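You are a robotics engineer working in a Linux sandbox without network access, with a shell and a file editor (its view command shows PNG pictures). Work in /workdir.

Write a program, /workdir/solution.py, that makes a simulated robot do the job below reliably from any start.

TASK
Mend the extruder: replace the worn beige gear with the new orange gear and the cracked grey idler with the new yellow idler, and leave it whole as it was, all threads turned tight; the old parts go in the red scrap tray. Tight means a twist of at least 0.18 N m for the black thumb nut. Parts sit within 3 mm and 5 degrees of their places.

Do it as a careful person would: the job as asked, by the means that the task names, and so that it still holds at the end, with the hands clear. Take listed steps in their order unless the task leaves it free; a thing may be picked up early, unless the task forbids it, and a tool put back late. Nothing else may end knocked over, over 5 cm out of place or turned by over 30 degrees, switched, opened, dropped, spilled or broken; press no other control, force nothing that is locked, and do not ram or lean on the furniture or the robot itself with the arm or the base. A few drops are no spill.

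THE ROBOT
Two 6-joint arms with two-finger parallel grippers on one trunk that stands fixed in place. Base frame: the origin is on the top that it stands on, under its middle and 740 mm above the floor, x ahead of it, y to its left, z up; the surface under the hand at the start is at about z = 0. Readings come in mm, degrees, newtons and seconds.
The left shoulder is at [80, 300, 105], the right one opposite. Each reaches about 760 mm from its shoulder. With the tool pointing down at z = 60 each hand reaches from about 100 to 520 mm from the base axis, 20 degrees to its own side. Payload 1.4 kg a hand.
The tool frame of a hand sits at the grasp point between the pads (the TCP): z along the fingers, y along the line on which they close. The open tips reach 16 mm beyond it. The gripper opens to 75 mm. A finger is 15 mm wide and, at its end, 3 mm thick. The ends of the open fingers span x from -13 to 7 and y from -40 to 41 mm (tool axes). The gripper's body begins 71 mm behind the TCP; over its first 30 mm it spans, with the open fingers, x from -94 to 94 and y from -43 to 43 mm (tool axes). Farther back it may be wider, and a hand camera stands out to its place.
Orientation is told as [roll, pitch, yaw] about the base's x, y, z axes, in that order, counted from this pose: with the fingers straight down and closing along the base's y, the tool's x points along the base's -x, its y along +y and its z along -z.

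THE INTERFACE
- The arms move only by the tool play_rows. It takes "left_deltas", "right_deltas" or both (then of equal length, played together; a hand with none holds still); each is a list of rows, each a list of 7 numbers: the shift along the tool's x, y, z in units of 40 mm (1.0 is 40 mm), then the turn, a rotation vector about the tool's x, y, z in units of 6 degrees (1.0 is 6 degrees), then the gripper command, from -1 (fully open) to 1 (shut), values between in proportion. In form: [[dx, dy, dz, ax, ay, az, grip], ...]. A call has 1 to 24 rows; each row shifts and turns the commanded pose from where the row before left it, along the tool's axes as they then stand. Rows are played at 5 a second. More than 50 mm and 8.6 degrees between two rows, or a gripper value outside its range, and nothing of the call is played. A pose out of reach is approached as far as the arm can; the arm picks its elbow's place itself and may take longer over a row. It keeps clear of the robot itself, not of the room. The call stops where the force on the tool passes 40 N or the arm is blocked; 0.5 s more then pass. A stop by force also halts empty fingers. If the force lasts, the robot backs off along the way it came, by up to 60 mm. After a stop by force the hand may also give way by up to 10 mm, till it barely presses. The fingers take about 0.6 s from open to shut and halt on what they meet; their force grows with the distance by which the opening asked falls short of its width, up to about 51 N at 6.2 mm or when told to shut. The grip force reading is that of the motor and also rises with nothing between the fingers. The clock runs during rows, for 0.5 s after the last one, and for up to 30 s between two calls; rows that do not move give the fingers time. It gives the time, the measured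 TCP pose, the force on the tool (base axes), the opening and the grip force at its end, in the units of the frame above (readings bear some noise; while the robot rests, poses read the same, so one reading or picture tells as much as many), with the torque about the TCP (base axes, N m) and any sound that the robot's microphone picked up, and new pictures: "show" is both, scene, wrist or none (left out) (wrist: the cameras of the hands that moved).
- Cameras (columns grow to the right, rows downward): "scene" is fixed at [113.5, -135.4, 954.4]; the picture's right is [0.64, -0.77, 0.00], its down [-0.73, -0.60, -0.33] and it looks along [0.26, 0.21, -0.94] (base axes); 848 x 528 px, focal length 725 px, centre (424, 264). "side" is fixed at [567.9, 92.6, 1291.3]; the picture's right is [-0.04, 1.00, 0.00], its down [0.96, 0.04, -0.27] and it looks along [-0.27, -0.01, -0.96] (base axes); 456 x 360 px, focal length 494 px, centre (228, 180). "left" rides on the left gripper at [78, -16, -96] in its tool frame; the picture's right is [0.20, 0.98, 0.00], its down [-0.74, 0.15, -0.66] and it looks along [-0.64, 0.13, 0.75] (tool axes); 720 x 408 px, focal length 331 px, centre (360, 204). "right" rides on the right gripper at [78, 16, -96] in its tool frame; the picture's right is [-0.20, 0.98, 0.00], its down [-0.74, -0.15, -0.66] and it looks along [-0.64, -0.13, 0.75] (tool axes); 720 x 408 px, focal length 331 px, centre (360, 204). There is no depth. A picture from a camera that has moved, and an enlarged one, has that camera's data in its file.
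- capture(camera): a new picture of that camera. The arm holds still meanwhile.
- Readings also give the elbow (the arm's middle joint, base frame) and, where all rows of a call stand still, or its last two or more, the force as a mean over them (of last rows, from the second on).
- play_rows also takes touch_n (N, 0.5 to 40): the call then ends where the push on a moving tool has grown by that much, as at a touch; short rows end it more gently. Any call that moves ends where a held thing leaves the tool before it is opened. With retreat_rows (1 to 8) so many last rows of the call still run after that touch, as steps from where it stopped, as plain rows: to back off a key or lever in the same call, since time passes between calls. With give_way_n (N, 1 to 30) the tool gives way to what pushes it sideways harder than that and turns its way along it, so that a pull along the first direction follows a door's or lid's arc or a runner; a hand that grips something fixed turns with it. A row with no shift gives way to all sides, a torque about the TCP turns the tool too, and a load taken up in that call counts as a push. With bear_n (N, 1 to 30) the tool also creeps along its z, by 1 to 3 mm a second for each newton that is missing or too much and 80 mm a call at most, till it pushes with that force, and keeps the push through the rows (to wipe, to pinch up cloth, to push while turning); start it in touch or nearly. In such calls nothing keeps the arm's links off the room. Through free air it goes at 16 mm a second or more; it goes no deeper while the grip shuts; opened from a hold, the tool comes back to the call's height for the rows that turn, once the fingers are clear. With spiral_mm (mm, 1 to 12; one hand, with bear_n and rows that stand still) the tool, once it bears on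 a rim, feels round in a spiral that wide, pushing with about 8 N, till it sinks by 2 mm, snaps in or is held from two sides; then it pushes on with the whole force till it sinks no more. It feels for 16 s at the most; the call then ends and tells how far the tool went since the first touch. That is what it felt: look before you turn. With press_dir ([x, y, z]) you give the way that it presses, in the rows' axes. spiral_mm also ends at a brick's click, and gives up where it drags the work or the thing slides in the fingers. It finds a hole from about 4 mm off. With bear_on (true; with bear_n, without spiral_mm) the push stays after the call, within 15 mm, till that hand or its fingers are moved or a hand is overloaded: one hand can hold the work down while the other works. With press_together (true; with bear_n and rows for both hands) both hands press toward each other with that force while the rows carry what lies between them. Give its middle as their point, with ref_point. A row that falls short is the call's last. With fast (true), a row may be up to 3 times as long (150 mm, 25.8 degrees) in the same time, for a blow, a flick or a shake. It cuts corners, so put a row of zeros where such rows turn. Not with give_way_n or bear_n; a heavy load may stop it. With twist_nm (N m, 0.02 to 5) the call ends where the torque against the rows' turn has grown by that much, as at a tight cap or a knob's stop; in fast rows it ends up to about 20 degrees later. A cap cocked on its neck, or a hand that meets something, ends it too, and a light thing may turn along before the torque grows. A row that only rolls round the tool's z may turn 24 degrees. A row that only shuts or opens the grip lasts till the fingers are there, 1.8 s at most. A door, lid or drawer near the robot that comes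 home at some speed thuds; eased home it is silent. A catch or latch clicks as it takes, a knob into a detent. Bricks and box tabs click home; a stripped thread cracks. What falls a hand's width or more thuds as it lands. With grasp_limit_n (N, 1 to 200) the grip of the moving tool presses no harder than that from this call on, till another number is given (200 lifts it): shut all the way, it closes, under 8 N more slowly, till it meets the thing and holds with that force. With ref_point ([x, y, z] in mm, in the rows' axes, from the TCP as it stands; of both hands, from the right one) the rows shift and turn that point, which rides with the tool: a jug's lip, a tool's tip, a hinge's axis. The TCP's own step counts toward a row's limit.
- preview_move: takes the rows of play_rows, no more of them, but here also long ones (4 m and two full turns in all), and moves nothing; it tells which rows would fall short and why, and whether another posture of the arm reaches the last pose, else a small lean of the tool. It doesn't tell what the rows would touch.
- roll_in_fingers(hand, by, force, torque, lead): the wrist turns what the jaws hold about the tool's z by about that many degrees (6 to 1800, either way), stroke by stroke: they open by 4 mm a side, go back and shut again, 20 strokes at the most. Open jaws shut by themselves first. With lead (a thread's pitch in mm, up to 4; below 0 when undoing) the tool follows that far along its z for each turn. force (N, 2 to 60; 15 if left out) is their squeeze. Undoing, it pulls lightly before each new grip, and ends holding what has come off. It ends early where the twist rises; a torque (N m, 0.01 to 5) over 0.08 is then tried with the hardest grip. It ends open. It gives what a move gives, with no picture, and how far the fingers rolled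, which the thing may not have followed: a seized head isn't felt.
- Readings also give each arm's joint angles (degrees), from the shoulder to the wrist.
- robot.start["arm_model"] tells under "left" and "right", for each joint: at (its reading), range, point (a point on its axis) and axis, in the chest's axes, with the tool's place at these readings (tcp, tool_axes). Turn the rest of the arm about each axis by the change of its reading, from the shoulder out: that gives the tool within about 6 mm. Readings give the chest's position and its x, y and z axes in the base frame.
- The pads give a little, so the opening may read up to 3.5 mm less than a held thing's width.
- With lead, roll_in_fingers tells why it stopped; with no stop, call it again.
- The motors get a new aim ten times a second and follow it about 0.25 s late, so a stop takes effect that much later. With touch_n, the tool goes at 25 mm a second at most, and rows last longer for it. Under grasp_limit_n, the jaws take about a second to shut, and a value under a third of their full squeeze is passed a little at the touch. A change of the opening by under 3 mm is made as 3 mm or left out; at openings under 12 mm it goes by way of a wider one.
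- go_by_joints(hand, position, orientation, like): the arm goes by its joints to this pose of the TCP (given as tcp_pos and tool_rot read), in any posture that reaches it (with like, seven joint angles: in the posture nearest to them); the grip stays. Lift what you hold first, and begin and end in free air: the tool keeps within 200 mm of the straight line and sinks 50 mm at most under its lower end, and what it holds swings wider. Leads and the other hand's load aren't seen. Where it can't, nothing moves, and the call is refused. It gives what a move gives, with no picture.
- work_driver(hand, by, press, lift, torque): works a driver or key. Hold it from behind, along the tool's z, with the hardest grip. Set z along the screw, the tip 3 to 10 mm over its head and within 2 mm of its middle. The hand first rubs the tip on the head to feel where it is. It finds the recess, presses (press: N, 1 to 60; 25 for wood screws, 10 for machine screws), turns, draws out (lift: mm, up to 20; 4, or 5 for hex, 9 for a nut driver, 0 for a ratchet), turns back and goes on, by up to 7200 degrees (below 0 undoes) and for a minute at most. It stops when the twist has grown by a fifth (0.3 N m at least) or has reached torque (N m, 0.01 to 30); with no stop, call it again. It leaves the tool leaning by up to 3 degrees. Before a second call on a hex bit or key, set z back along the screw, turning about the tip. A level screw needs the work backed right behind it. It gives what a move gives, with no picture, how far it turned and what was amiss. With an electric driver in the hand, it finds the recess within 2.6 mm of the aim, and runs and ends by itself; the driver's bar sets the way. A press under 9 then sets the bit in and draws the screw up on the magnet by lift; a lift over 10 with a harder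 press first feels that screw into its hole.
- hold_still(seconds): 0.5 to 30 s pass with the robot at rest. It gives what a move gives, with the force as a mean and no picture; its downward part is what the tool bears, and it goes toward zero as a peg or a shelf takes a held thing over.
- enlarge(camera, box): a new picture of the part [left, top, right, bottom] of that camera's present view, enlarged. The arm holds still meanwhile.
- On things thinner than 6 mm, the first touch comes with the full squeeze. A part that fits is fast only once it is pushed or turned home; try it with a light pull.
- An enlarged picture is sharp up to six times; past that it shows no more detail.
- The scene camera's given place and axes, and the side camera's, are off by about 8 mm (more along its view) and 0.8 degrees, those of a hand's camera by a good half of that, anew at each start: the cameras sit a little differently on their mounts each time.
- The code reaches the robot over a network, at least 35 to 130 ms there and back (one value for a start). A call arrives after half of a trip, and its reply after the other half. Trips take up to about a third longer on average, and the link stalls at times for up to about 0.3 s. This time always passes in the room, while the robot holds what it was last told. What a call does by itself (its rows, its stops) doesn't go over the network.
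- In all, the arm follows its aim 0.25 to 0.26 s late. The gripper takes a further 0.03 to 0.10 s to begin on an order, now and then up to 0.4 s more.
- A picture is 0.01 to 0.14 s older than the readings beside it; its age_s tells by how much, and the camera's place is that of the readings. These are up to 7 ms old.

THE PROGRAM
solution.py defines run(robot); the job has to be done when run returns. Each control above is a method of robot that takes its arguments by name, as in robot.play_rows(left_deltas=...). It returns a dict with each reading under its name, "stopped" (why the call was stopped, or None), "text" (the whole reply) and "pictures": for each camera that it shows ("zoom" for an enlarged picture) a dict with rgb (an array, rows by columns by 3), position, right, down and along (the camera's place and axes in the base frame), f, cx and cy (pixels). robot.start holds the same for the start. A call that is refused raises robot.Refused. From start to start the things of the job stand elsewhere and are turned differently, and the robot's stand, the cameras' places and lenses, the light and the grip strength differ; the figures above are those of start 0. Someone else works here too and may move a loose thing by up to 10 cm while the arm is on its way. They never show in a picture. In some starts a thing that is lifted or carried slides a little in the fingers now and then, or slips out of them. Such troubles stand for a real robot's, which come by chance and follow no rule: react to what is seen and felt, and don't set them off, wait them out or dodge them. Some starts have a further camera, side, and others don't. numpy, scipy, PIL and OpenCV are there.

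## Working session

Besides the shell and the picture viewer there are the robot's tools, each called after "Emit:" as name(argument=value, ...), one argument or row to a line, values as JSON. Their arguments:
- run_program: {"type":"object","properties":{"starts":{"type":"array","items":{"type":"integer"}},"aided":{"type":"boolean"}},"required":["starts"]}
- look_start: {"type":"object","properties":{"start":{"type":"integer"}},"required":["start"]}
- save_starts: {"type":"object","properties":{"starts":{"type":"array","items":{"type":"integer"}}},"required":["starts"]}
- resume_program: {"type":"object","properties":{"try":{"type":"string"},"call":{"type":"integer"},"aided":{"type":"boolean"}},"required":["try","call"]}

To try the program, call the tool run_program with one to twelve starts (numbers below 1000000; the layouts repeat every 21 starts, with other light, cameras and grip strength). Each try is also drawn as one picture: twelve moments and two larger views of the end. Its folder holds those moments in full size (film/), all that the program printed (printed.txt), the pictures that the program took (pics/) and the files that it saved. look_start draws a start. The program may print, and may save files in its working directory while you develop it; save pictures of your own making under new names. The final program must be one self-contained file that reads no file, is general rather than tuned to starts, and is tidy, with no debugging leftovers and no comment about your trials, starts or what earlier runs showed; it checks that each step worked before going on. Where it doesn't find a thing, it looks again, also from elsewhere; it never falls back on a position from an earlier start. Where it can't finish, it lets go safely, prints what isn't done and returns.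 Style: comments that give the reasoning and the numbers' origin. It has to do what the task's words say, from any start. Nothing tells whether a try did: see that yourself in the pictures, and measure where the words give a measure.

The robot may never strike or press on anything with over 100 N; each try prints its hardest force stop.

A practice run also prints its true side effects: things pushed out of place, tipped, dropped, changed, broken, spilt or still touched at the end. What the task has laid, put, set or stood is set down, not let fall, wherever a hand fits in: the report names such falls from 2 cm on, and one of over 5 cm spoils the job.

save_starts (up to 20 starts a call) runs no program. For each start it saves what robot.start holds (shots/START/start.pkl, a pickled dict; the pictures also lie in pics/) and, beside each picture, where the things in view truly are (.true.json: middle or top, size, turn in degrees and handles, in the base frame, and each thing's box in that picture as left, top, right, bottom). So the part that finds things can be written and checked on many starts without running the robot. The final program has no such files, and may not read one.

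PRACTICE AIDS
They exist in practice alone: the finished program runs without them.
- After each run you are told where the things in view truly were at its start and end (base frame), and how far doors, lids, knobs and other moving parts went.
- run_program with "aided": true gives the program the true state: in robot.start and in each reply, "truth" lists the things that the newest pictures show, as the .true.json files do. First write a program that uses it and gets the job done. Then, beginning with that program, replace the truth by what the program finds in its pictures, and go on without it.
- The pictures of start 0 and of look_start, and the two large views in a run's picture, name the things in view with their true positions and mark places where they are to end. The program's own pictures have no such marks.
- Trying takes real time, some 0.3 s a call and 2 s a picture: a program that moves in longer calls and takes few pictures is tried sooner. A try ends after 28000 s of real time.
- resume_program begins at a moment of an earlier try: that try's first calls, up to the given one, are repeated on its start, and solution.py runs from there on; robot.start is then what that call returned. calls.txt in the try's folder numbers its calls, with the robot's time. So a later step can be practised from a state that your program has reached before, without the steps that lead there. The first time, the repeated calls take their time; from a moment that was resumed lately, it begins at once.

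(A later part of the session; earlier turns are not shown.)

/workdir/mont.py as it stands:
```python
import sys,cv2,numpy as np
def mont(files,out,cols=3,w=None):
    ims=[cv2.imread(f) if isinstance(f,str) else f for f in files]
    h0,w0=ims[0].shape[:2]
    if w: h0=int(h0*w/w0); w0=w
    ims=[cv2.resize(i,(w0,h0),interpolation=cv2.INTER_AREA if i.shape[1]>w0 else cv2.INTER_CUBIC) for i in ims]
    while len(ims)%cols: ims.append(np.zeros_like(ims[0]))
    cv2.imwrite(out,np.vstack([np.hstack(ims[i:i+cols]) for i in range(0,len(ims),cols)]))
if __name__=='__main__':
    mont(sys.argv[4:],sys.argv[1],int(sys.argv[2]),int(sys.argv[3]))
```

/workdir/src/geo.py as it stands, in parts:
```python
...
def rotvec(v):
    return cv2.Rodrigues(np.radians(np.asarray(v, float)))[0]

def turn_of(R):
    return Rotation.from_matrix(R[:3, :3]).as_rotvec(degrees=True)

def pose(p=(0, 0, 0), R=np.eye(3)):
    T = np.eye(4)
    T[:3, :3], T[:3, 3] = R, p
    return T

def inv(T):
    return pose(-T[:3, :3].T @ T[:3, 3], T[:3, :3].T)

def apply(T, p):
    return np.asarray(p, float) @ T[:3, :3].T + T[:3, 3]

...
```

View /workdir/v/m1.png

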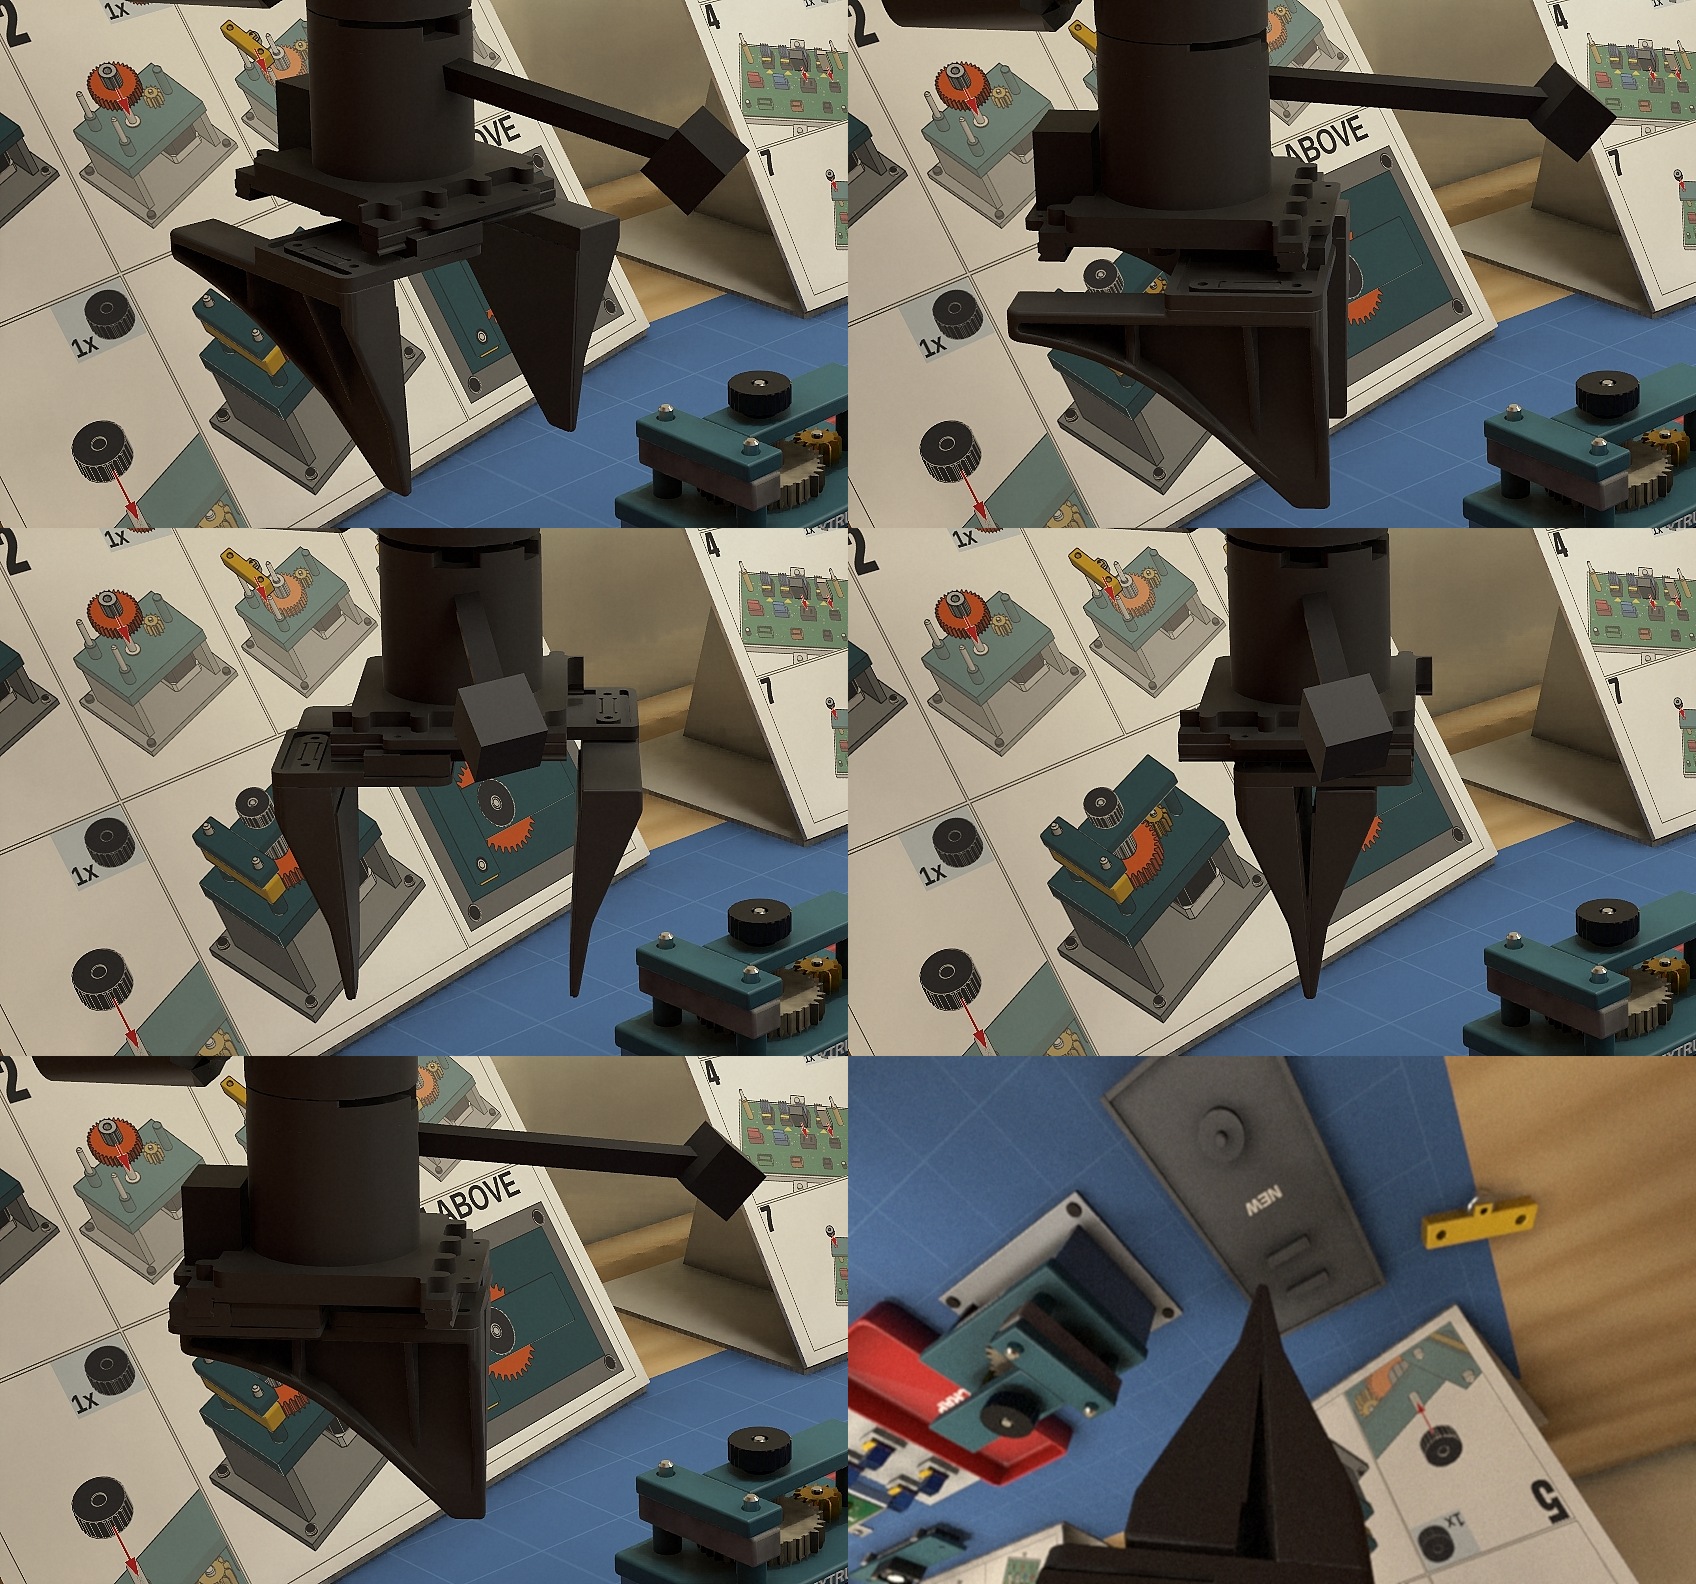

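```bash
cd /workdir
cat > dev.py <<'E'
import sys,json,pickle,glob,os; sys.path.insert(0,'/workdir/src')
import numpy as np, cv2
np.set_printoptions(suppress=True,precision=2,linewidth=170)
def loadpic(f):
    d=json.load(open(f[:-4]+'.json')); d={k:(np.array(v) if isinstance(v,list) else v) for k,v in d.items()}
    d['rgb']=cv2.imread(f)[:,:,::-1].copy(); return d
def back(c,u,v,z):
    r=c['along']+c['right']*(u-c['cx'])/c['f']+c['down']*(v-c['cy'])/c['f']
    return c['position']+r*(z-c['position'][2])/r[2]
E
cat > m0.py <<'E'
from dev import *
c=loadpic('runs/002_start0/pics/001_zoom.png')
o=back(c,393,217,101)
for n,u,v,z in [('deck',207,258,54),('deck',497,500,54),('deck',655,318,54),('base',175,311,4),('base',697,344,4),('screw',205,308,6),('screw',666,342,6),('stem',523,397,88),('stem',580,324,88),('stem',380,160,88),('bar',365,73,88),('bar',416,114,88),('bar',226,232,88),('pin',374,104,92),('pin',266,224,92),('tray',848,305,24)]:
    print(n,back(c,u,v,z)-o+[0,0,101])
c=loadpic('runs/002_start0/pics/003_zoom.png')
o=(back(c,345,168,13)+back(c,558,345,13))/2
for n,u,v,z in [('h',345,168,13),('h',558,345,13),('hr',365,168,13),('c',336,105,13),('c',277,172,13),('c',627,343,13),('c',568,413,13),('axle',410,298,13),('tab',377,296,13),('tab',415,328,13),('roll',364,310,10.5)]:
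    print(n,back(c,u,v,z)-o)
c=loadpic('runs/002_start0/pics/002_zoom.png')
o=back(c,420,263,36)
for n,u,v,z in [('hole',445,263,36),('hub',478,263,36),('tip',275,297,22),('tip',591,303,22),('root',294,309,22)]:
    print(n,np.linalg.norm((back(c,u,v,z)-o)[:2]))
E
python3 m0.py; python3 mont.py v/m1.png 2 720 runs/004_start3/pics/0{05,08,13,15,17,29}_zoom.png
```

```text
deck [-37.22  46.9   54.  ]
deck [-37.71 -69.82  54.  ]
deck [ 35.62 -70.51  54.  ]
base [-49.89  57.36   4.  ]
base [ 48.61 -78.37   4.  ]
screw [-43.26  50.07   6.  ]
screw [ 42.36 -70.63   6.  ]
stem [-14.61 -61.47  88.  ]
stem [ 12.71 -60.19  88.  ]
stem [13.41 17.84 88.  ]
bar [31.27 39.38 88.  ]
bar [31.2  19.07 88.  ]
bar [-32.48  38.13  88.  ]
pin [24.69 29.69 92.  ]
pin [-23.75  29.56  92.  ]
tray [  84.27 -109.75   24.  ]
h [ 0.75 23.93  0.  ]
h [ -0.75 -23.93   0.  ]
hr [ 2.93 21.32  0.  ]
c [ 8.59 32.44  0.  ]
c [-7.19 32.37  0.  ]
c [  6.94 -32.65   0.  ]
c [ -9.02 -32.79   0.  ]
axle [-10.22   0.56   0.  ]
tab [-13.5    5.07   0.  ]
tab [-13.8   -3.49   0.  ]
roll [-16.17   5.7   -2.5 ]
hole 4.249999189071523
hub 9.85999811864588
tip 27.050008569360855
tip 27.45461459190329
root 23.767131110091956
```

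View /workdir/v/m1.png

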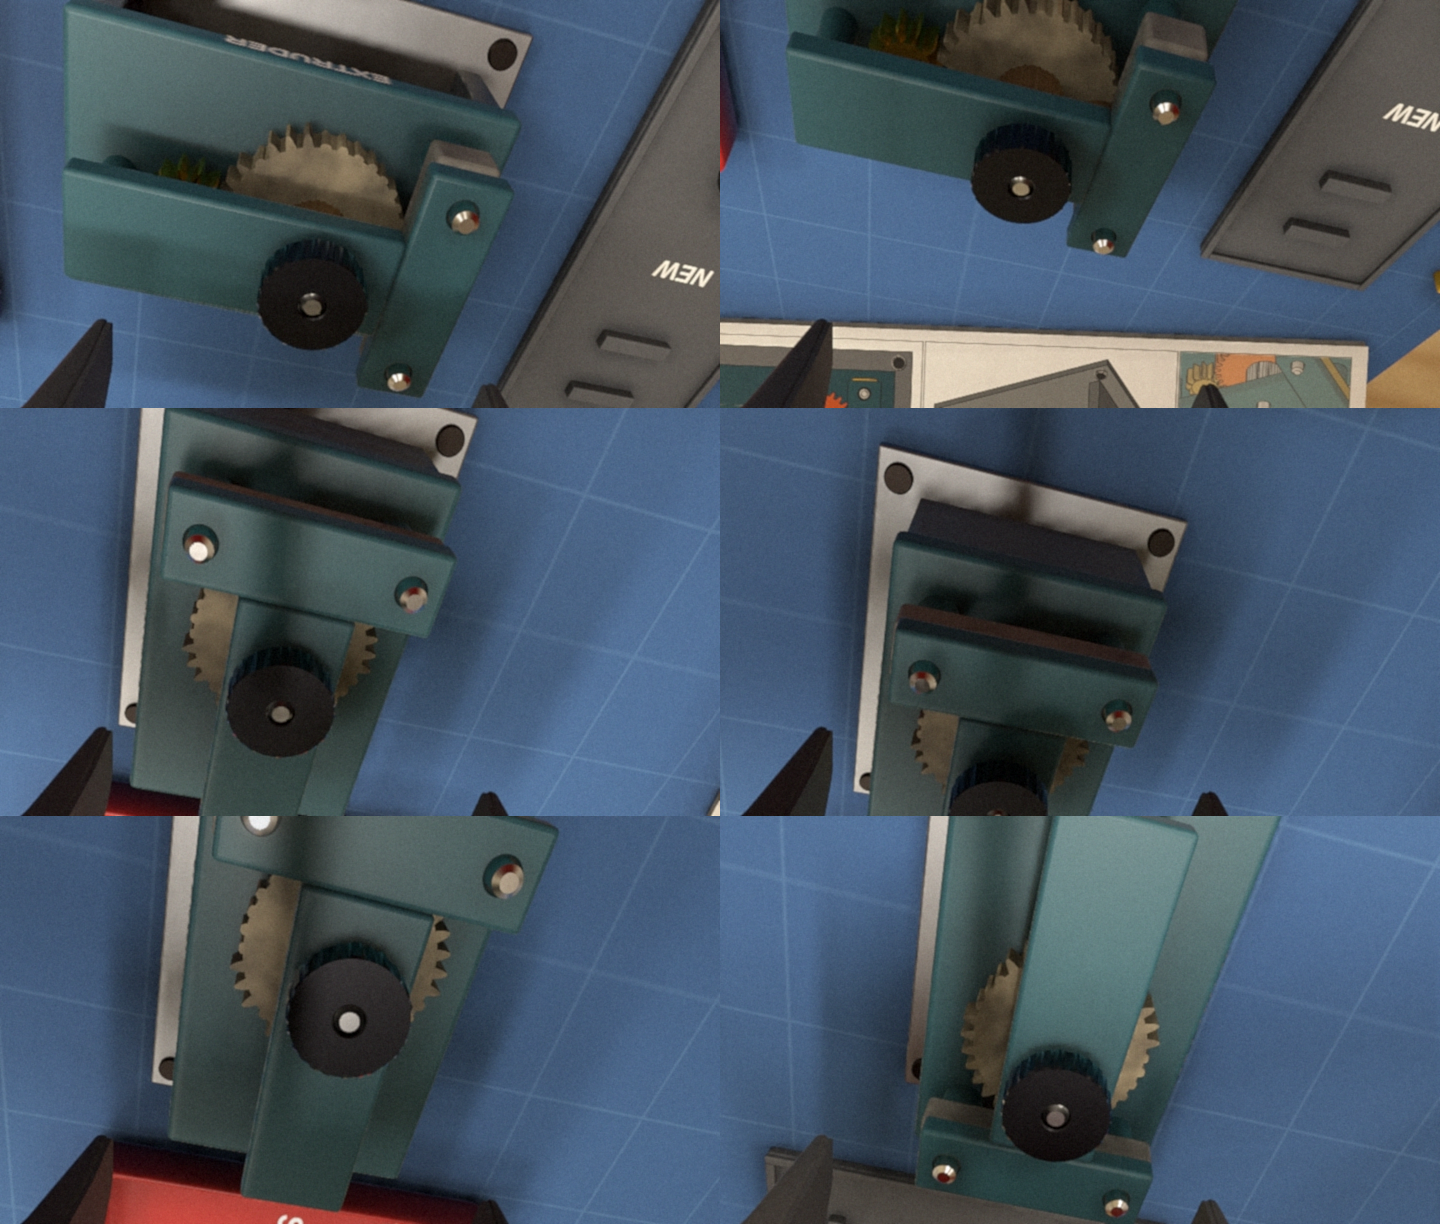

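```bash
cd /workdir; cat > src/track.py <<'E'
from geo import *  # DEV
Z = np.array([0.0, 0.0, 1.0])

class Solid:
    """A convex piece of a part: planes for what it hides, sample points for its edges."""

    def __init__(self, colour, normals, offsets, edges=(), bevel=0.0, barrel=None, weight=1.0):
        self.colour, self.bevel, self.barrel, self.weight = colour, bevel, barrel, weight
        self.normals, self.offsets = np.array(normals, float), np.array(offsets, float)
        self.edges = np.concatenate(edges) if len(edges) else np.zeros((0, 4, 3))


def box(colour, x, y, z, bevel=1.0, weight=1.0, counts=None):
    span, eye, edges = np.array([x, y, z], float), np.eye(3), []
    for a in range(3):
        b, c = (a + 1) % 3, (a + 2) % 3
        length = span[a, 1] - span[a, 0] - 2 * bevel - 1
        n = int(length / 2.5) if counts is None else counts[a]
        along = span[a].mean() + length * ((np.arange(n) + 0.5) / max(n, 1) - 0.5)
        for i in (0, 1):
            for j in (0, 1):
                e = np.zeros((n, 4, 3))
                e[:, 0, a], e[:, 0, b], e[:, 0, c] = along, span[b, i], span[c, j]
                e[:, 1], e[:, 2], e[:, 3] = eye[a], eye[b] * (2 * i - 1), eye[c] * (2 * j - 1)
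                edges.append(e)
    return Solid(colour, np.r_[eye, -eye], np.r_[span[:, 1], -span[:, 0]], edges, bevel, weight=weight)


def ring(x, y, r, z, n, face, side):
    a = (np.arange(n) + 0.5) * 2 * np.pi / n
    out = np.c_[np.cos(a), np.sin(a), 0 * a]
    return np.stack([[x, y, z] + r * out, np.cross(Z, out), np.tile(face * Z, (n, 1)), side * out], axis=1)


def cylinder(colour, x, y, r, z, bevel=0.0, weight=1.0, n=None):
    n = n or int(max(12, 2.5 * r))
    out = ring(0, 0, 1, 0, 20, 1, 1)[:, 0]
    edges = [ring(x, y, r, z[1], n, 1, 1), ring(x, y, r, z[0], n, -1, 1)]
    return Solid(colour, np.r_[out, [Z, -Z]], np.r_[out[:, :2] @ [x, y] + r, z[1], -z[0]], edges, bevel,
                 (x, y, r, z[0] + bevel, z[1] - bevel), weight)


def hole(colour, x, y, r, z, weight=1.0):
    """Only the rim of a hole: it hides nothing."""
    e = ring(x, y, r, z, 14, 1, -1)
    e[:, 3] = 0.9 * Z + 0.1 * e[:, 3]
    return Solid(colour, np.zeros((0, 3)), [], [e], weight=weight)


class View:
    """A picture with its lens. Poses that go with it are told in the camera's axes."""

    def __init__(self, picture):
        self.rgb = np.asarray(picture['rgb']).astype(np.float32)
        self.f, self.c = float(picture['f']), np.array([picture['cx'], picture['cy']], float) - 0.5
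        axes = np.array([picture['right'], picture['down'], picture['along']]).T
        self.read = pose(picture['position'], Rotation.from_matrix(axes).as_matrix())
        self.size = np.array(self.rgb.shape[1::-1])

    def project(self, p):
        return self.c + self.f * p[..., :2] / np.maximum(p[..., 2:], 1.0)

    def rays(self, uv):
        uv = np.asarray(uv, float)
        return np.concatenate([(uv - self.c) / self.f, np.ones(uv.shape[:-1] + (1,))], axis=-1)

    def holds(self, uv, margin=0):
        return ((uv >= margin) & (uv <= self.size - 1 - margin)).all(axis=-1)


def first_hit(scene, rays, shrink=0.0):
    """Depth and solid of what each ray from the camera meets first. scene: [(solids, pose)]."""
    depth, colour = np.full(len(rays), np.inf), np.full(len(rays), -1)
    for solids, T in scene:
        eye, d = inv(T)[:3, 3], rays @ T[:3, :3]
        for s in solids:
            if not len(s.offsets):
                continue
            rate = d @ s.normals.T
            rate[np.abs(rate) < 1e-9] = 1e-9
            t = (s.offsets - shrink - s.normals @ eye) / rate
            enter, leave = np.where(rate < 0, t, 0).max(axis=1), np.where(rate > 0, t, np.inf).min(axis=1)
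            hit = (enter < leave) & (enter < depth)
            depth[hit], colour[hit] = enter[hit], s.colour
    return depth, colour


def unit(v):
    return v / np.maximum(np.linalg.norm(v, axis=-1, keepdims=True), 1e-9)


def edge_points(solids, T):
    """Edge samples as seen from the camera, in the part's axes: point, outward direction, and so on."""
    eye, rows = inv(T)[:3, 3], []
    for k, s in enumerate(solids):
        if not s.weight:
            continue
        p, t, a, b = s.edges.transpose(1, 0, 2)
        p = p - s.bevel * (a + b)
        ray = unit(p - eye)
        fa, fb = (ray * a).sum(1) < 0, (ray * b).sum(1) < 0
        out = unit(np.cross(t, ray))
        out *= np.where((out * (a + b)).sum(1) < 0, -1, 1)[:, None]
        rim = fa != fb
        p = p + s.bevel * np.where(rim[:, None], out, unit(a + b))
        rows.append(np.c_[p, out, rim, fa | fb, np.full(len(p), k)])
        if s.barrel:
            x, y, r, z0, z1 = s.barrel
            to = eye[:2] - [x, y]
            half = np.arccos(min(1.0, r / np.hypot(*to)))
            z = z0 + (z1 - z0) * (np.arange(4) + 0.5) / 4
            for a in np.arctan2(to[1], to[0]) + np.array([half, -half]):
                out = np.tile([np.cos(a), np.sin(a), 0], (len(z), 1))
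                rows.append(np.c_[out[:, :2] * r + [x, y], z, out, np.tile([1, z1 - z0 > 4, k], (len(z), 1))])
    return np.concatenate(rows)
E
cat > cal.py <<'E'
from dev import *
from track import *
from scipy.optimize import least_squares
def visible(v,solids,T,others=(),margin=4):
    E=edge_points(solids,T); p=apply(T,E[:,:3]); uv=v.project(p)
    ok=(E[:,7]>0)&v.holds(uv,margin)&(p[:,2]>20)
    sc=[(solids,T)]+list(others)
    d,_=first_hit(sc,p/p[:,2:],0.45)
    ok&=d>p[:,2]-0.5
    n=unit(v.project(p+0.1*E[:,3:6]@T[:3,:3].T)-uv)
    return E,uv,n,ok
def profiles(v,uv,n,R,img=None):
    s=np.arange(-R-2,R+3); t=np.c_[-n[:,1],n[:,0]]
    acc=0
    for k in (-2,-1,0,1,2):
        xy=(uv[:,None]+s[None,:,None]*n[:,None]+k*t[:,None]).astype(np.float32)
        acc=acc+cv2.remap(v.rgb if img is None else img,xy[...,0],xy[...,1],cv2.INTER_LINEAR,borderMode=cv2.BORDER_REPLICATE)
    return acc/5
def measure(v,uv,n,R,sig):
    P=profiles(v,uv,n,R)
    g=np.linalg.norm(P[:,2:]-P[:,:-2],axis=2)
    L=np.log(P+8); d=L[:,2:]-L[:,:-2]; m=d.mean(2,keepdims=True)
    st=np.sqrt((m[...,0]**2)*0.5+((d-m)**2).sum(2)*3)[:,1:-1]
    c=g[:,1:-1]; peak=(c>=g[:,:-2])&(c>g[:,2:])
    s=np.arange(-R,R+1)
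    sc=peak*np.minimum(st,0.25)*np.exp(-s**2/2/sig**2)
    i=sc.argmax(1); r=np.arange(len(i))
    a,b,cc=g[r,i],g[r,i+1],g[r,i+2]
    off=s[i]+np.clip(0.5*(a-cc)/np.minimum(a-2*b+cc,-1e-6),-.5,.5)
    return off,np.clip((st[r,i]-0.03)/0.1,0,1)*peak[r,i]
def step(T,x,c): return T@pose(c)@pose(x[:3],rotvec(x[3:]))@pose(-c)
def fit(v,solids,T,others=(),Rs=(12,12,8,8,5,5,3,3,3)):
    for R in Rs:
        E,uv,n,ok=visible(v,solids,T,others); E,uv,n=E[ok],uv[ok],n[ok]
        off,w=measure(v,uv,n,R,R*.6); w=w*np.where(E[:,6]>0,1,.3)
        c=E[:,:3].mean(0)
        J=np.array([((v.project(apply(step(T,1e-3*e,c),E[:,:3]))-uv)*n).sum(1)*1e3 for e in np.eye(6)]).T
        x=np.zeros(6)
        for k in range(8):
            r=off-J@x; ww=w/(1+(r/max(.6,R/4))**2)**2
            x=np.linalg.solve(J.T@(J*ww[:,None])+.3*np.eye(6),J.T@(ww*off))
        T=step(T,x,c)
    return T,np.mean(w*(abs(r)<1))
def shift_search(v,solids,T,others=(),rad=60):
    E,uv,n,ok=visible(v,solids,T,others); ok&=E[:,6]>0; uv,n=uv[ok],n[ok]
    L=cv2.GaussianBlur(np.log(v.rgb+8),(0,0),1.5); m=L.mean(2,keepdims=True); F=np.concatenate([m*.5,(L-m)*1.7],2)
    gx=np.gradient(F,axis=1);gy=np.gradient(F,axis=0)
    maps=[]
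    for b in range(12):
        a=b*np.pi/12; g=np.linalg.norm(gx*np.cos(a)+gy*np.sin(a),axis=2)-np.linalg.norm(-gx*np.sin(a)+gy*np.cos(a),axis=2)
        maps.append(np.pad(cv2.GaussianBlur(np.clip(g,0,.05),(0,0),3),rad))
    b=np.round(np.arctan2(n[:,1],n[:,0])/np.pi*12).astype(int)%12
    acc=0
    for (u,w),k in zip(uv.round().astype(int),b): acc=acc+maps[k][w:w+2*rad+1,u:u+2*rad+1]
    j,i=np.unravel_index(acc.argmax(),acc.shape)
    c=uv.mean(0); a=unit(v.rays(c)); bb=unit(v.rays(c+[i-rad,j-rad]))
    return pose(R=rotvec(np.degrees(np.cross(a,bb))))@T
def draw(v,solids,T,others=(),im=None,col=None):
    im=v.rgb[:,:,::-1].astype(np.uint8).copy() if im is None else im
    E,uv,n,ok=visible(v,solids,T,others)
    for p,r in zip(uv[ok],E[ok,6]): cv2.circle(im,tuple((p*16).astype(int)),14,col or ((0,255,0) if r else (255,0,255)),-1,cv2.LINE_AA,4)
    return im
def joint_fit(build,par,free,obs,iters=4,R=4,ff=False):
    """obs: list of [view,T,others]; fits params and poses"""
    for it in range(iters):
        S=build(par); Ss=[build({**par,k:par[k]+1e-2}) for k in free]
        H=np.eye(len(free)+1)*.5; H[-1,-1]=1e9 if not ff else .5; g=np.zeros(len(free)+1); rs=[]
        for o in obs:
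            v,T,oth=o; T,_=fit(v,S,T,oth,(R,R-1,R-1)); o[1]=T
            E,uv,n,ok=visible(v,S,T,oth); E,uv,n=E[ok],uv[ok],n[ok]
            off,w=measure(v,uv,n,R,R*.6); w=w*np.where(E[:,6]>0,1,.3)/(1+(off/(R/3))**2)**2
            c=E[:,:3].mean(0)
            J=np.array([((v.project(apply(step(T,1e-3*e,c),E[:,:3]))-uv)*n).sum(1)*1e3 for e in np.eye(6)]).T
            K=np.array([((v.project(apply(T,edge_points(s,T)[ok,:3]))-uv)*n).sum(1)*1e2 for s in Ss]+[((uv-v.c)*n).sum(1)*.01]).T
            K[abs(K)>60]=0
            sw=np.sqrt(w)[:,None]; J=J*sw;K=K*sw;y=off*sw[:,0]
            Q,_=np.linalg.qr(J); K=K-Q@(Q.T@K); H+=K.T@K; g+=K.T@y; rs.append(np.sqrt((y**2).sum()/w.sum()))
        x=np.linalg.solve(H,g); sd=np.sqrt(np.diag(np.linalg.inv(H)))
        for k,d in zip(free,x): par[k]+=d
    print('rms',np.mean(rs),'f%',x[-1]); print(' '.join(f'{k}={par[k]:.2f}({s:.2f})' for k,s in zip(free,sd)))
E
cat > cal1.py <<'E'
from cal import *
from mont import mont
par=dict(bx=49,by0=-78,by1=58,bz=4,sx=43,sy0=-71,sy1=51,sr=4,sz=6,dx=37,dy0=-70,dy1=47,dz0=46,dz1=54,db=1.5,wx=35,wy1=45,wy0=-68,wt=6,
 cx=13.5,cy0=-60,cy1=18,cz0=82,cz1=88,tx=32,ty0=19,ty1=40,tz0=80,tz1=86,cb=1.2,ix=33,iy0=22,iy1=38,iz0=67,iz1=80,nr=13,nz0=91,nz1=101,px=24,py=30,pr=3,pz=92,hr=4,postr=5.5,posty=-53,br=6)
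def build(p):
    g=type('o',(),p)
    S=[box(0,(-g.bx,g.bx),(g.by0,g.by1),(0,g.bz),.3,counts=(30,40,0)),box(1,(-g.dx,g.dx),(g.dy0,g.dy1),(g.dz0,g.dz1),g.db,counts=(28,44,2)),
       box(2,(-g.wx,g.wx),(g.wy1-g.wt,g.wy1),(g.bz,g.dz0),.5,counts=(20,1,12)),box(2,(-g.wx,g.wx),(g.wy0,g.wy0+g.wt),(g.bz,g.dz0),.5,counts=(20,1,12)),
       box(1,(-g.cx,g.cx),(g.cy0,g.cy1),(g.cz0,g.cz1),g.cb,counts=(10,30,1)),box(1,(-g.tx,g.tx),(g.ty0,g.ty1),(g.tz0,g.tz1),g.cb,counts=(24,8,1)),
       box(3,(-g.ix,g.ix),(g.iy0,g.iy1),(g.iz0,g.iz1),1.2,counts=(24,6,4)),cylinder(4,0,0,g.nr,(g.nz0,g.nz1),n=32),cylinder(5,0,0,26,(55,65),weight=0),cylinder(5,0,-35,11,(55,65),weight=0),cylinder(5,0,0,10,(55,79),weight=0),
       cylinder(1,0,g.posty,g.postr,(g.dz1,g.cz0),n=12),box(2,(-21,21),(-56,-14),(12,46),weight=0)]
    for s in (-1,1):
        S+=[cylinder(4,s*g.sx,y,g.sr,(g.bz,g.sz),n=14) for y in (g.sy0,g.sy1)]
        S+=[cylinder(1,s*g.px,g.py,g.br,(g.dz1,g.iz0),n=12),cylinder(6,s*g.px,g.py,g.pr,(g.iz0,g.pz),1.,n=12),hole(1,s*g.px,g.py,g.hr,g.tz1)]
    return S
if __name__=='__main__':
    obs=[];S=build(par)
    for f,o in [('002_start0/pics/001',(280,80,0)),('002_start3/pics/001',(280,330,0)),('002_start1/pics/001',(280,130,0))]:
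        v=View(loadpic(f'runs/{f}_zoom.png')); T=inv(v.read)@pose(o)
        T=shift_search(v,S,T,rad=90); T,q=fit(v,S,T); print(q); obs.append([v,T,()])
    for s in (3,6):
        st,L=pickle.load(open(f'runs/004_start{s}/log.pkl','rb'))
        for i,(tag,C,q,r) in enumerate(L):
            if tag[:4]=='view':
                v=View(r['pictures']['left']); T=inv(v.read)@pose((280,330,0))
                T=shift_search(v,S,T); T,q=fit(v,S,T,Rs=(8,8,8,5,5,5,3,3,3))
                v2=View(L[i+1][3]['pictures']['zoom']); T2,q2=fit(v2,S,T,Rs=(5,5,3,3))
                print(tag,round(q,2),round(q2,2)); obs+=[[v,T,()],[v2,T2,()]]
    free=[k for k in par if k not in('cz1',)]
    joint_fit(build,par,free,obs,6,5)
    joint_fit(build,par,free,obs,4,3,ff=True)
    S=build(par)
    mont([draw(v,S,T) for v,T,_ in obs[:3]+[obs[4]]],'v/m1.png',2,848)
    mont([draw(v,S,T) for v,T,_ in obs[3::2]],'v/m2.png',4,480)
    pickle.dump((par,obs),open('cal1.pkl','wb'))
E
time python3 cal1.py
```

```text
0.4000180482135919
0.26009433724300685
0.395417988816133
view0 0.38 0.28
view0 0.4 0.35
view-45 0.44 0.38
view-90 0.53 0.51
view-90 0.5 0.46
view-90 0.59 0.46
view-90 0.51 0.53
view-40 0.42 0.34
view0 0.4 0.37
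view45 0.46 0.42
view90 0.63 0.51
view0 0.44 0.34
view0 0.46 0.36
view0 0.41 0.28
view-45 0.4 0.3
view-90 0.51 0.42
view-90 0.52 0.44
view-90 0.63 0.49
view-90 0.51 0.46
view-40 0.44 0.37
view0 0.4 0.32
view45 0.47 0.41
view90 0.63 0.5
view0 0.42 0.34
rms 0.6697265469909217 f% -2.834354661764085e-08
bx=49.99(0.07) by0=-78.74(0.12) by1=57.82(0.11) bz=2.43(0.11) sx=43.48(0.06) sy0=-71.29(0.11) sy1=50.44(0.10) sr=4.28(0.02) sz=4.28(0.12) dx=38.00(0.06) dy0=-69.81(0.10) dy1=48.03(0.08) dz0=43.37(0.08) dz1=53.56(0.06) db=2.29(0.09) wx=35.97(0.05) wy1=46.20(0.09) wy0=-68.04(0.11) wt=7.53(0.07) cx=13.84(0.02) cy0=-60.09(0.09) cy1=18.47(0.04) cz0=80.69(0.06) tx=32.48(0.05) ty0=19.89(0.04) ty1=40.21(0.07) tz0=78.92(0.06) tz1=86.18(0.05) cb=0.92(0.06) ix=33.06(0.05) iy0=22.07(0.05) iy1=38.25(0.07) iz0=65.94(0.07) iz1=79.84(0.14) nr=12.82(0.02) nz0=90.83(0.06) nz1=100.41(0.05) px=24.33(0.04) py=30.31(0.05) pr=3.03(0.02) pz=91.15(0.06) hr=3.63(0.03) postr=5.04(0.05) posty=-54.06(0.10) br=6.21(0.03)
rms 0.41450212081083093 f% -0.017225395800286845
bx=50.99(0.08) by0=-80.00(0.13) by1=58.96(0.12) bz=1.28(0.12) sx=44.25(0.07) sy0=-72.35(0.12) sy1=51.38(0.11) sr=4.42(0.02) sz=3.14(0.13) dx=38.88(0.07) dy0=-70.98(0.12) dy1=49.14(0.09) dz0=42.21(0.09) dz1=53.23(0.07) db=2.76(0.11) wx=36.65(0.06) wy1=47.19(0.10) wy0=-69.11(0.12) wt=8.15(0.05) cx=14.24(0.03) cy0=-61.18(0.10) cy1=18.82(0.05) cz0=80.25(0.07) tx=33.09(0.06) ty0=20.48(0.05) ty1=41.01(0.07) tz0=78.77(0.07) tz1=86.78(0.05) cb=1.17(0.07) ix=33.58(0.06) iy0=22.47(0.06) iy1=39.09(0.08) iz0=65.85(0.07) iz1=78.72(0.19) nr=12.98(0.03) nz0=91.34(0.07) nz1=100.68(0.06) px=24.80(0.05) py=30.86(0.06) pr=3.13(0.02) pz=91.29(0.07) hr=3.76(0.03) postr=5.03(0.05) posty=-55.19(0.11) br=6.33(0.04)
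real	1m22.254s
user	2m12.465s
sys	0m1.137s
```

View /workdir/v/m1.png

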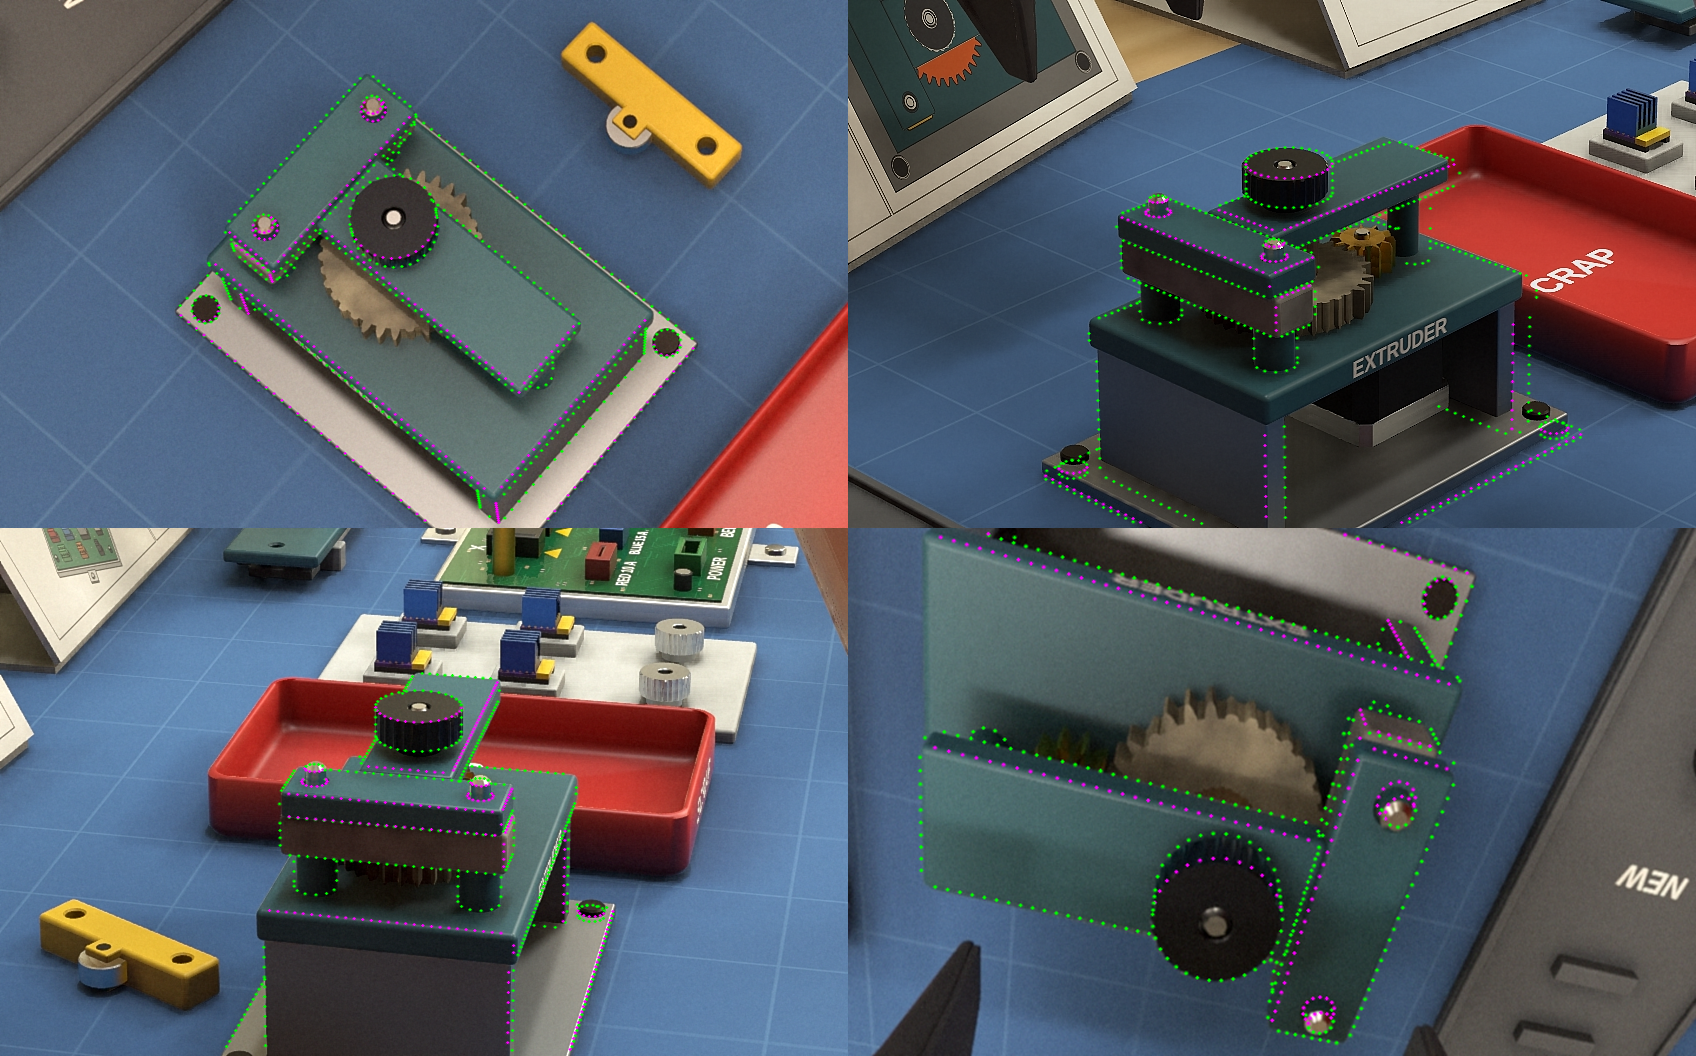

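```bash
cd /workdir; export OMP_NUM_THREADS=1 OPENBLAS_NUM_THREADS=1; sed -i '1i import os; os.environ["OMP_NUM_THREADS"]=os.environ["OPENBLAS_NUM_THREADS"]="1"' dev.py; cat > cal2.py <<'E'
from cal1 import *
par,obs=pickle.load(open('cal1.pkl','rb'))
par.update(bx=50,by0=-78,by1=58,bz=4,sx=43,sy0=-71,sy1=51,sr=4.2,sz=6,dx=38,dy0=-70,dy1=48,dz0=44,dz1=54,db=1.5,wx=36,wy1=46,wy0=-68,wt=8,
 cx=14,cy0=-60,cy1=19,cz0=80,cz1=88,tx=32,ty0=20,ty1=40,tz0=80,tz1=87,cb=1.2,ix=33,iy0=22,iy1=38,iz0=67,iz1=80,nr=12.8,nz0=91,nz1=100.5,px=24,py=30,pr=3,pz=92,hr=3.7,postr=5,posty=-54,br=6)
S=build(par)
for k,o in enumerate(obs):
    v=o[0]
    T=o[1]@pose((0,0,70))
    T[:3,3]/=1.025
    T=T@pose((0,0,-70))
    if k==1: T=shift_search(v,S,inv(v.read)@pose((280,330,0)),rad=90)
    o[1],q=fit(v,S,T,Rs=(10,10,8,8,5,5,3,3) if k<3 else (5,5,3,3))
free=[k for k in par if k not in('cz1','tx','cy0','ty1','ix','px','py')]
joint_fit(build,par,free,obs,3,4)
joint_fit(build,par,free,obs,2,3)
S=build(par)
mont([draw(v,S,T) for v,T,_ in obs[:3]+[obs[10]]],'v/m1.png',2,848)
pickle.dump((par,obs),open('cal2.pkl','wb'))
for v,T,_ in obs[3:]:
    C=pose((280,330,0))@inv(T)
    tip=np.array([0,0,125.])
    print(int(v.f),apply(v.read,tip),'dpos',apply(C,tip)-apply(v.read,tip),'drot',turn_of(C@inv(v.read)))
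E
time python3 cal2.py
```

```text
rms 0.47329513193119666 f% 1.3208817440330194e-08
bx=49.73(0.02) by0=-77.75(0.07) by1=57.65(0.05) bz=4.99(0.07) sx=43.06(0.03) sy0=-70.33(0.07) sy1=50.23(0.05) sr=4.25(0.02) sz=7.03(0.09) dx=38.09(0.02) dy0=-69.75(0.05) dy1=48.08(0.03) dz0=43.96(0.07) dz1=54.08(0.04) db=2.26(0.08) wx=35.89(0.03) wy1=46.02(0.04) wy0=-67.29(0.07) wt=8.01(0.04) cx=13.99(0.01) cy1=19.30(0.02) cz0=80.33(0.05) ty0=20.17(0.02) tz0=80.18(0.05) tz1=87.76(0.04) cb=0.86(0.05) iy0=22.06(0.03) iy1=37.99(0.02) iz0=67.13(0.05) iz1=79.37(0.10) nr=12.71(0.01) nz0=92.14(0.05) nz1=100.78(0.04) pr=3.14(0.02) pz=92.07(0.05) hr=3.77(0.02) postr=4.80(0.04) posty=-54.16(0.05) br=5.99(0.03)
rms 0.3718729261064198 f% 1.88385501382484e-08
bx=49.69(0.03) by0=-77.70(0.07) by1=57.50(0.05) bz=5.18(0.07) sx=43.00(0.03) sy0=-70.19(0.07) sy1=50.06(0.05) sr=4.28(0.02) sz=7.23(0.09) dx=38.09(0.02) dy0=-69.67(0.06) dy1=48.05(0.03) dz0=43.92(0.08) dz1=54.14(0.05) db=2.43(0.10) wx=35.86(0.03) wy1=45.96(0.04) wy0=-67.04(0.06) wt=7.95(0.04) cx=14.00(0.01) cy1=19.38(0.03) cz0=80.29(0.05) ty0=20.16(0.02) tz0=80.19(0.06) tz1=87.87(0.04) cb=0.90(0.05) iy0=22.06(0.03) iy1=37.99(0.03) iz0=67.17(0.05) iz1=79.31(0.11) nr=12.65(0.01) nz0=92.22(0.05) nz1=100.85(0.04) pr=3.18(0.02) pz=92.10(0.05) hr=3.84(0.02) postr=4.79(0.04) posty=-54.15(0.05) br=5.98(0.03)
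330 [284.26 328.08 143.54] dpos [-6.75  2.79 -4.88] drot [ 1.18 -1.41  1.57]
661 [284.28 328.07 143.55] dpos [-6.74  2.74 -4.91] drot [ 1.23 -1.47  1.57]
330 [271.71 331.26 175.76] dpos [-6.21  4.26 -3.73] drot [ 0.52 -1.23  1.79]
661 [271.72 331.26 175.68] dpos [-6.23  4.24 -3.92] drot [ 0.58 -1.47  1.83]
330 [270.33 327.27 140.4 ] dpos [-3.31  6.9  -3.61] drot [ 1.4  -1.75  1.96]
661 [270.41 327.22 140.31] dpos [-3.59  7.23 -3.7 ] drot [ 1.31 -1.91  1.94]
330 [285.52 326.41 142.71] dpos [ 1.04  7.43 -1.63] drot [ 1.46 -2.25  1.92]
661 [285.58 326.31 142.8 ] dpos [ 1.05  7.38 -2.19] drot [ 1.48 -2.2   1.91]
330 [281.53 354.44 137.6 ] dpos [ 0.85  7.38 -2.04] drot [ 1.67 -2.09  1.6 ]
661 [281.6  354.43 137.6 ] dpos [ 0.84  7.39 -2.14] drot [ 1.61 -2.07  1.52]
330 [277.73 297.76 137.43] dpos [ 1.3   6.06 -2.56] drot [ 1.26 -2.29  1.68]
661 [277.69 297.78 137.43] dpos [ 1.54  6.29 -2.41] drot [ 1.31 -2.16  1.8 ]
330 [279.4  325.47 146.73] dpos [ 1.45  6.26 -2.01] drot [ 1.5  -2.31  1.58]
661 [279.37 325.47 146.73] dpos [ 1.54  6.14 -2.4 ] drot [ 1.52 -2.22  1.52]
330 [276.08 327.5  141.73] dpos [-3.86  5.77 -3.63] drot [ 1.45 -1.66  1.2 ]
661 [276.1  327.54 141.73] dpos [-4.12  5.76 -3.58] drot [ 1.4  -1.81  1.28]
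330 [254.01 329.17 138.88] dpos [-6.4   3.66 -4.42] drot [ 1.1  -1.66  1.3 ]
661 [254.   329.2  138.78] dpos [-6.53  3.55 -4.53] drot [ 1.1  -1.59  1.3 ]
330 [276.92 330.19 141.69] dpos [-6.85 -0.32 -4.62] drot [ 0.88 -1.46  1.3 ]
661 [276.9  330.21 141.68] dpos [-6.65 -0.42 -5.13] drot [ 1.11 -1.51  1.34]
330 [284.99 331.94 143.93] dpos [-2.93 -2.21 -4.55] drot [ 0.8  -1.93  1.42]
661 [285.06 331.93 143.93] dpos [-3.32 -2.1  -4.77] drot [ 0.82 -2.15  1.28]
330 [278.47 329.45 142.31] dpos [-6.94  4.35 -4.81] drot [ 1.14 -1.57  1.92]
661 [278.46 329.48 142.28] dpos [-6.98  4.32 -4.88] drot [ 1.19 -1.61  1.94]
330 [283.94 328.5  142.91] dpos [-14.16  -4.3    4.76] drot [-0.8  -3.45  1.79]
661 [283.97 328.48 142.84] dpos [-10.56  -0.91  -0.77] drot [-1.38 -2.7   1.54]
330 [271.28 330.78 174.29] dpos [-6.22  0.04 -2.32] drot [-2.17 -0.56  1.03]
661 [271.41 330.88 174.34] dpos [-6.25 -0.11 -2.42] drot [-2.12 -0.62  1.05]
330 [270.09 328.66 140.16] dpos [-3.8   3.63 -1.25] drot [-1.87 -0.3   2.04]
661 [270.16 328.74 140.16] dpos [-3.97  3.73 -1.34] drot [-1.95 -0.41  2.05]
330 [284.87 326.77 142.64] dpos [-0.1   2.14 -0.44] drot [1.84 0.24 2.51]
661 [284.92 326.76 142.63] dpos [-0.3   4.74 -1.45] drot [-1.93  0.04  2.08]
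330 [282.38 355.92 139.68] dpos [ 0.22  3.35 -1.51] drot [-2.12 -0.18  1.71]
661 [282.36 355.92 139.68] dpos [ 0.29  3.27 -1.57] drot [-2.09 -0.16  1.68]
330 [279.68 298.07 138.75] dpos [-0.88  4.59 -1.29] drot [-1.86  0.3   1.9 ]
661 [279.72 298.08 138.75] dpos [-0.68  3.41 -1.85] drot [-1.37  0.44  1.99]
330 [280.36 325.52 147.99] dpos [ 0.25  0.01 -0.82] drot [2.05 0.03 1.48]
661 [280.33 325.51 147.99] dpos [-0.03  3.15 -1.81] drot [-1.82 -0.    1.73]
330 [276.41 326.7  140.54] dpos [-3.93  2.26 -1.11] drot [-1.75  0.01  1.65]
661 [276.51 326.72 140.43] dpos [-4.41  2.47 -0.96] drot [-1.86 -0.33  1.62]
330 [253.67 330.39 138.39] dpos [-5.69 -0.41 -0.75] drot [-1.79 -0.62  1.59]
661 [253.66 330.32 138.39] dpos [-5.69 -0.37 -0.84] drot [-1.79 -0.64  1.6 ]
330 [277.33 329.65 140.84] dpos [-4.63 -4.38  1.25] drot [-1.64 -0.8   1.56]
661 [277.3  329.66 140.83] dpos [-4.38 -4.53  0.8 ] drot [-1.4  -0.73  1.62]
330 [284.61 332.24 142.97] dpos [-0.88 -6.07  1.12] drot [-1.5  -0.97  1.57]
661 [284.64 332.32 142.96] dpos [-1.25 -5.81  0.71] drot [-1.47 -1.16  1.58]
330 [278.05 330.53 141.64] dpos [-5.67  0.56 -0.49] drot [-1.67 -0.67  2.05]
661 [278.07 330.56 141.64] dpos [-5.82  0.63 -0.46] drot [-1.73 -0.73  2.05]
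real	0m34.618s
user	0m33.765s
sys	0m0.587s
```

```bash
cd /workdir
python3 mont.py v/m1.png 4 480 shots/{0,1,2,3,4,5,6,7,8,9,10,11,12,13,14,15,16,17,18,19}/pics/000_left.png
```

```text
(no output)
```

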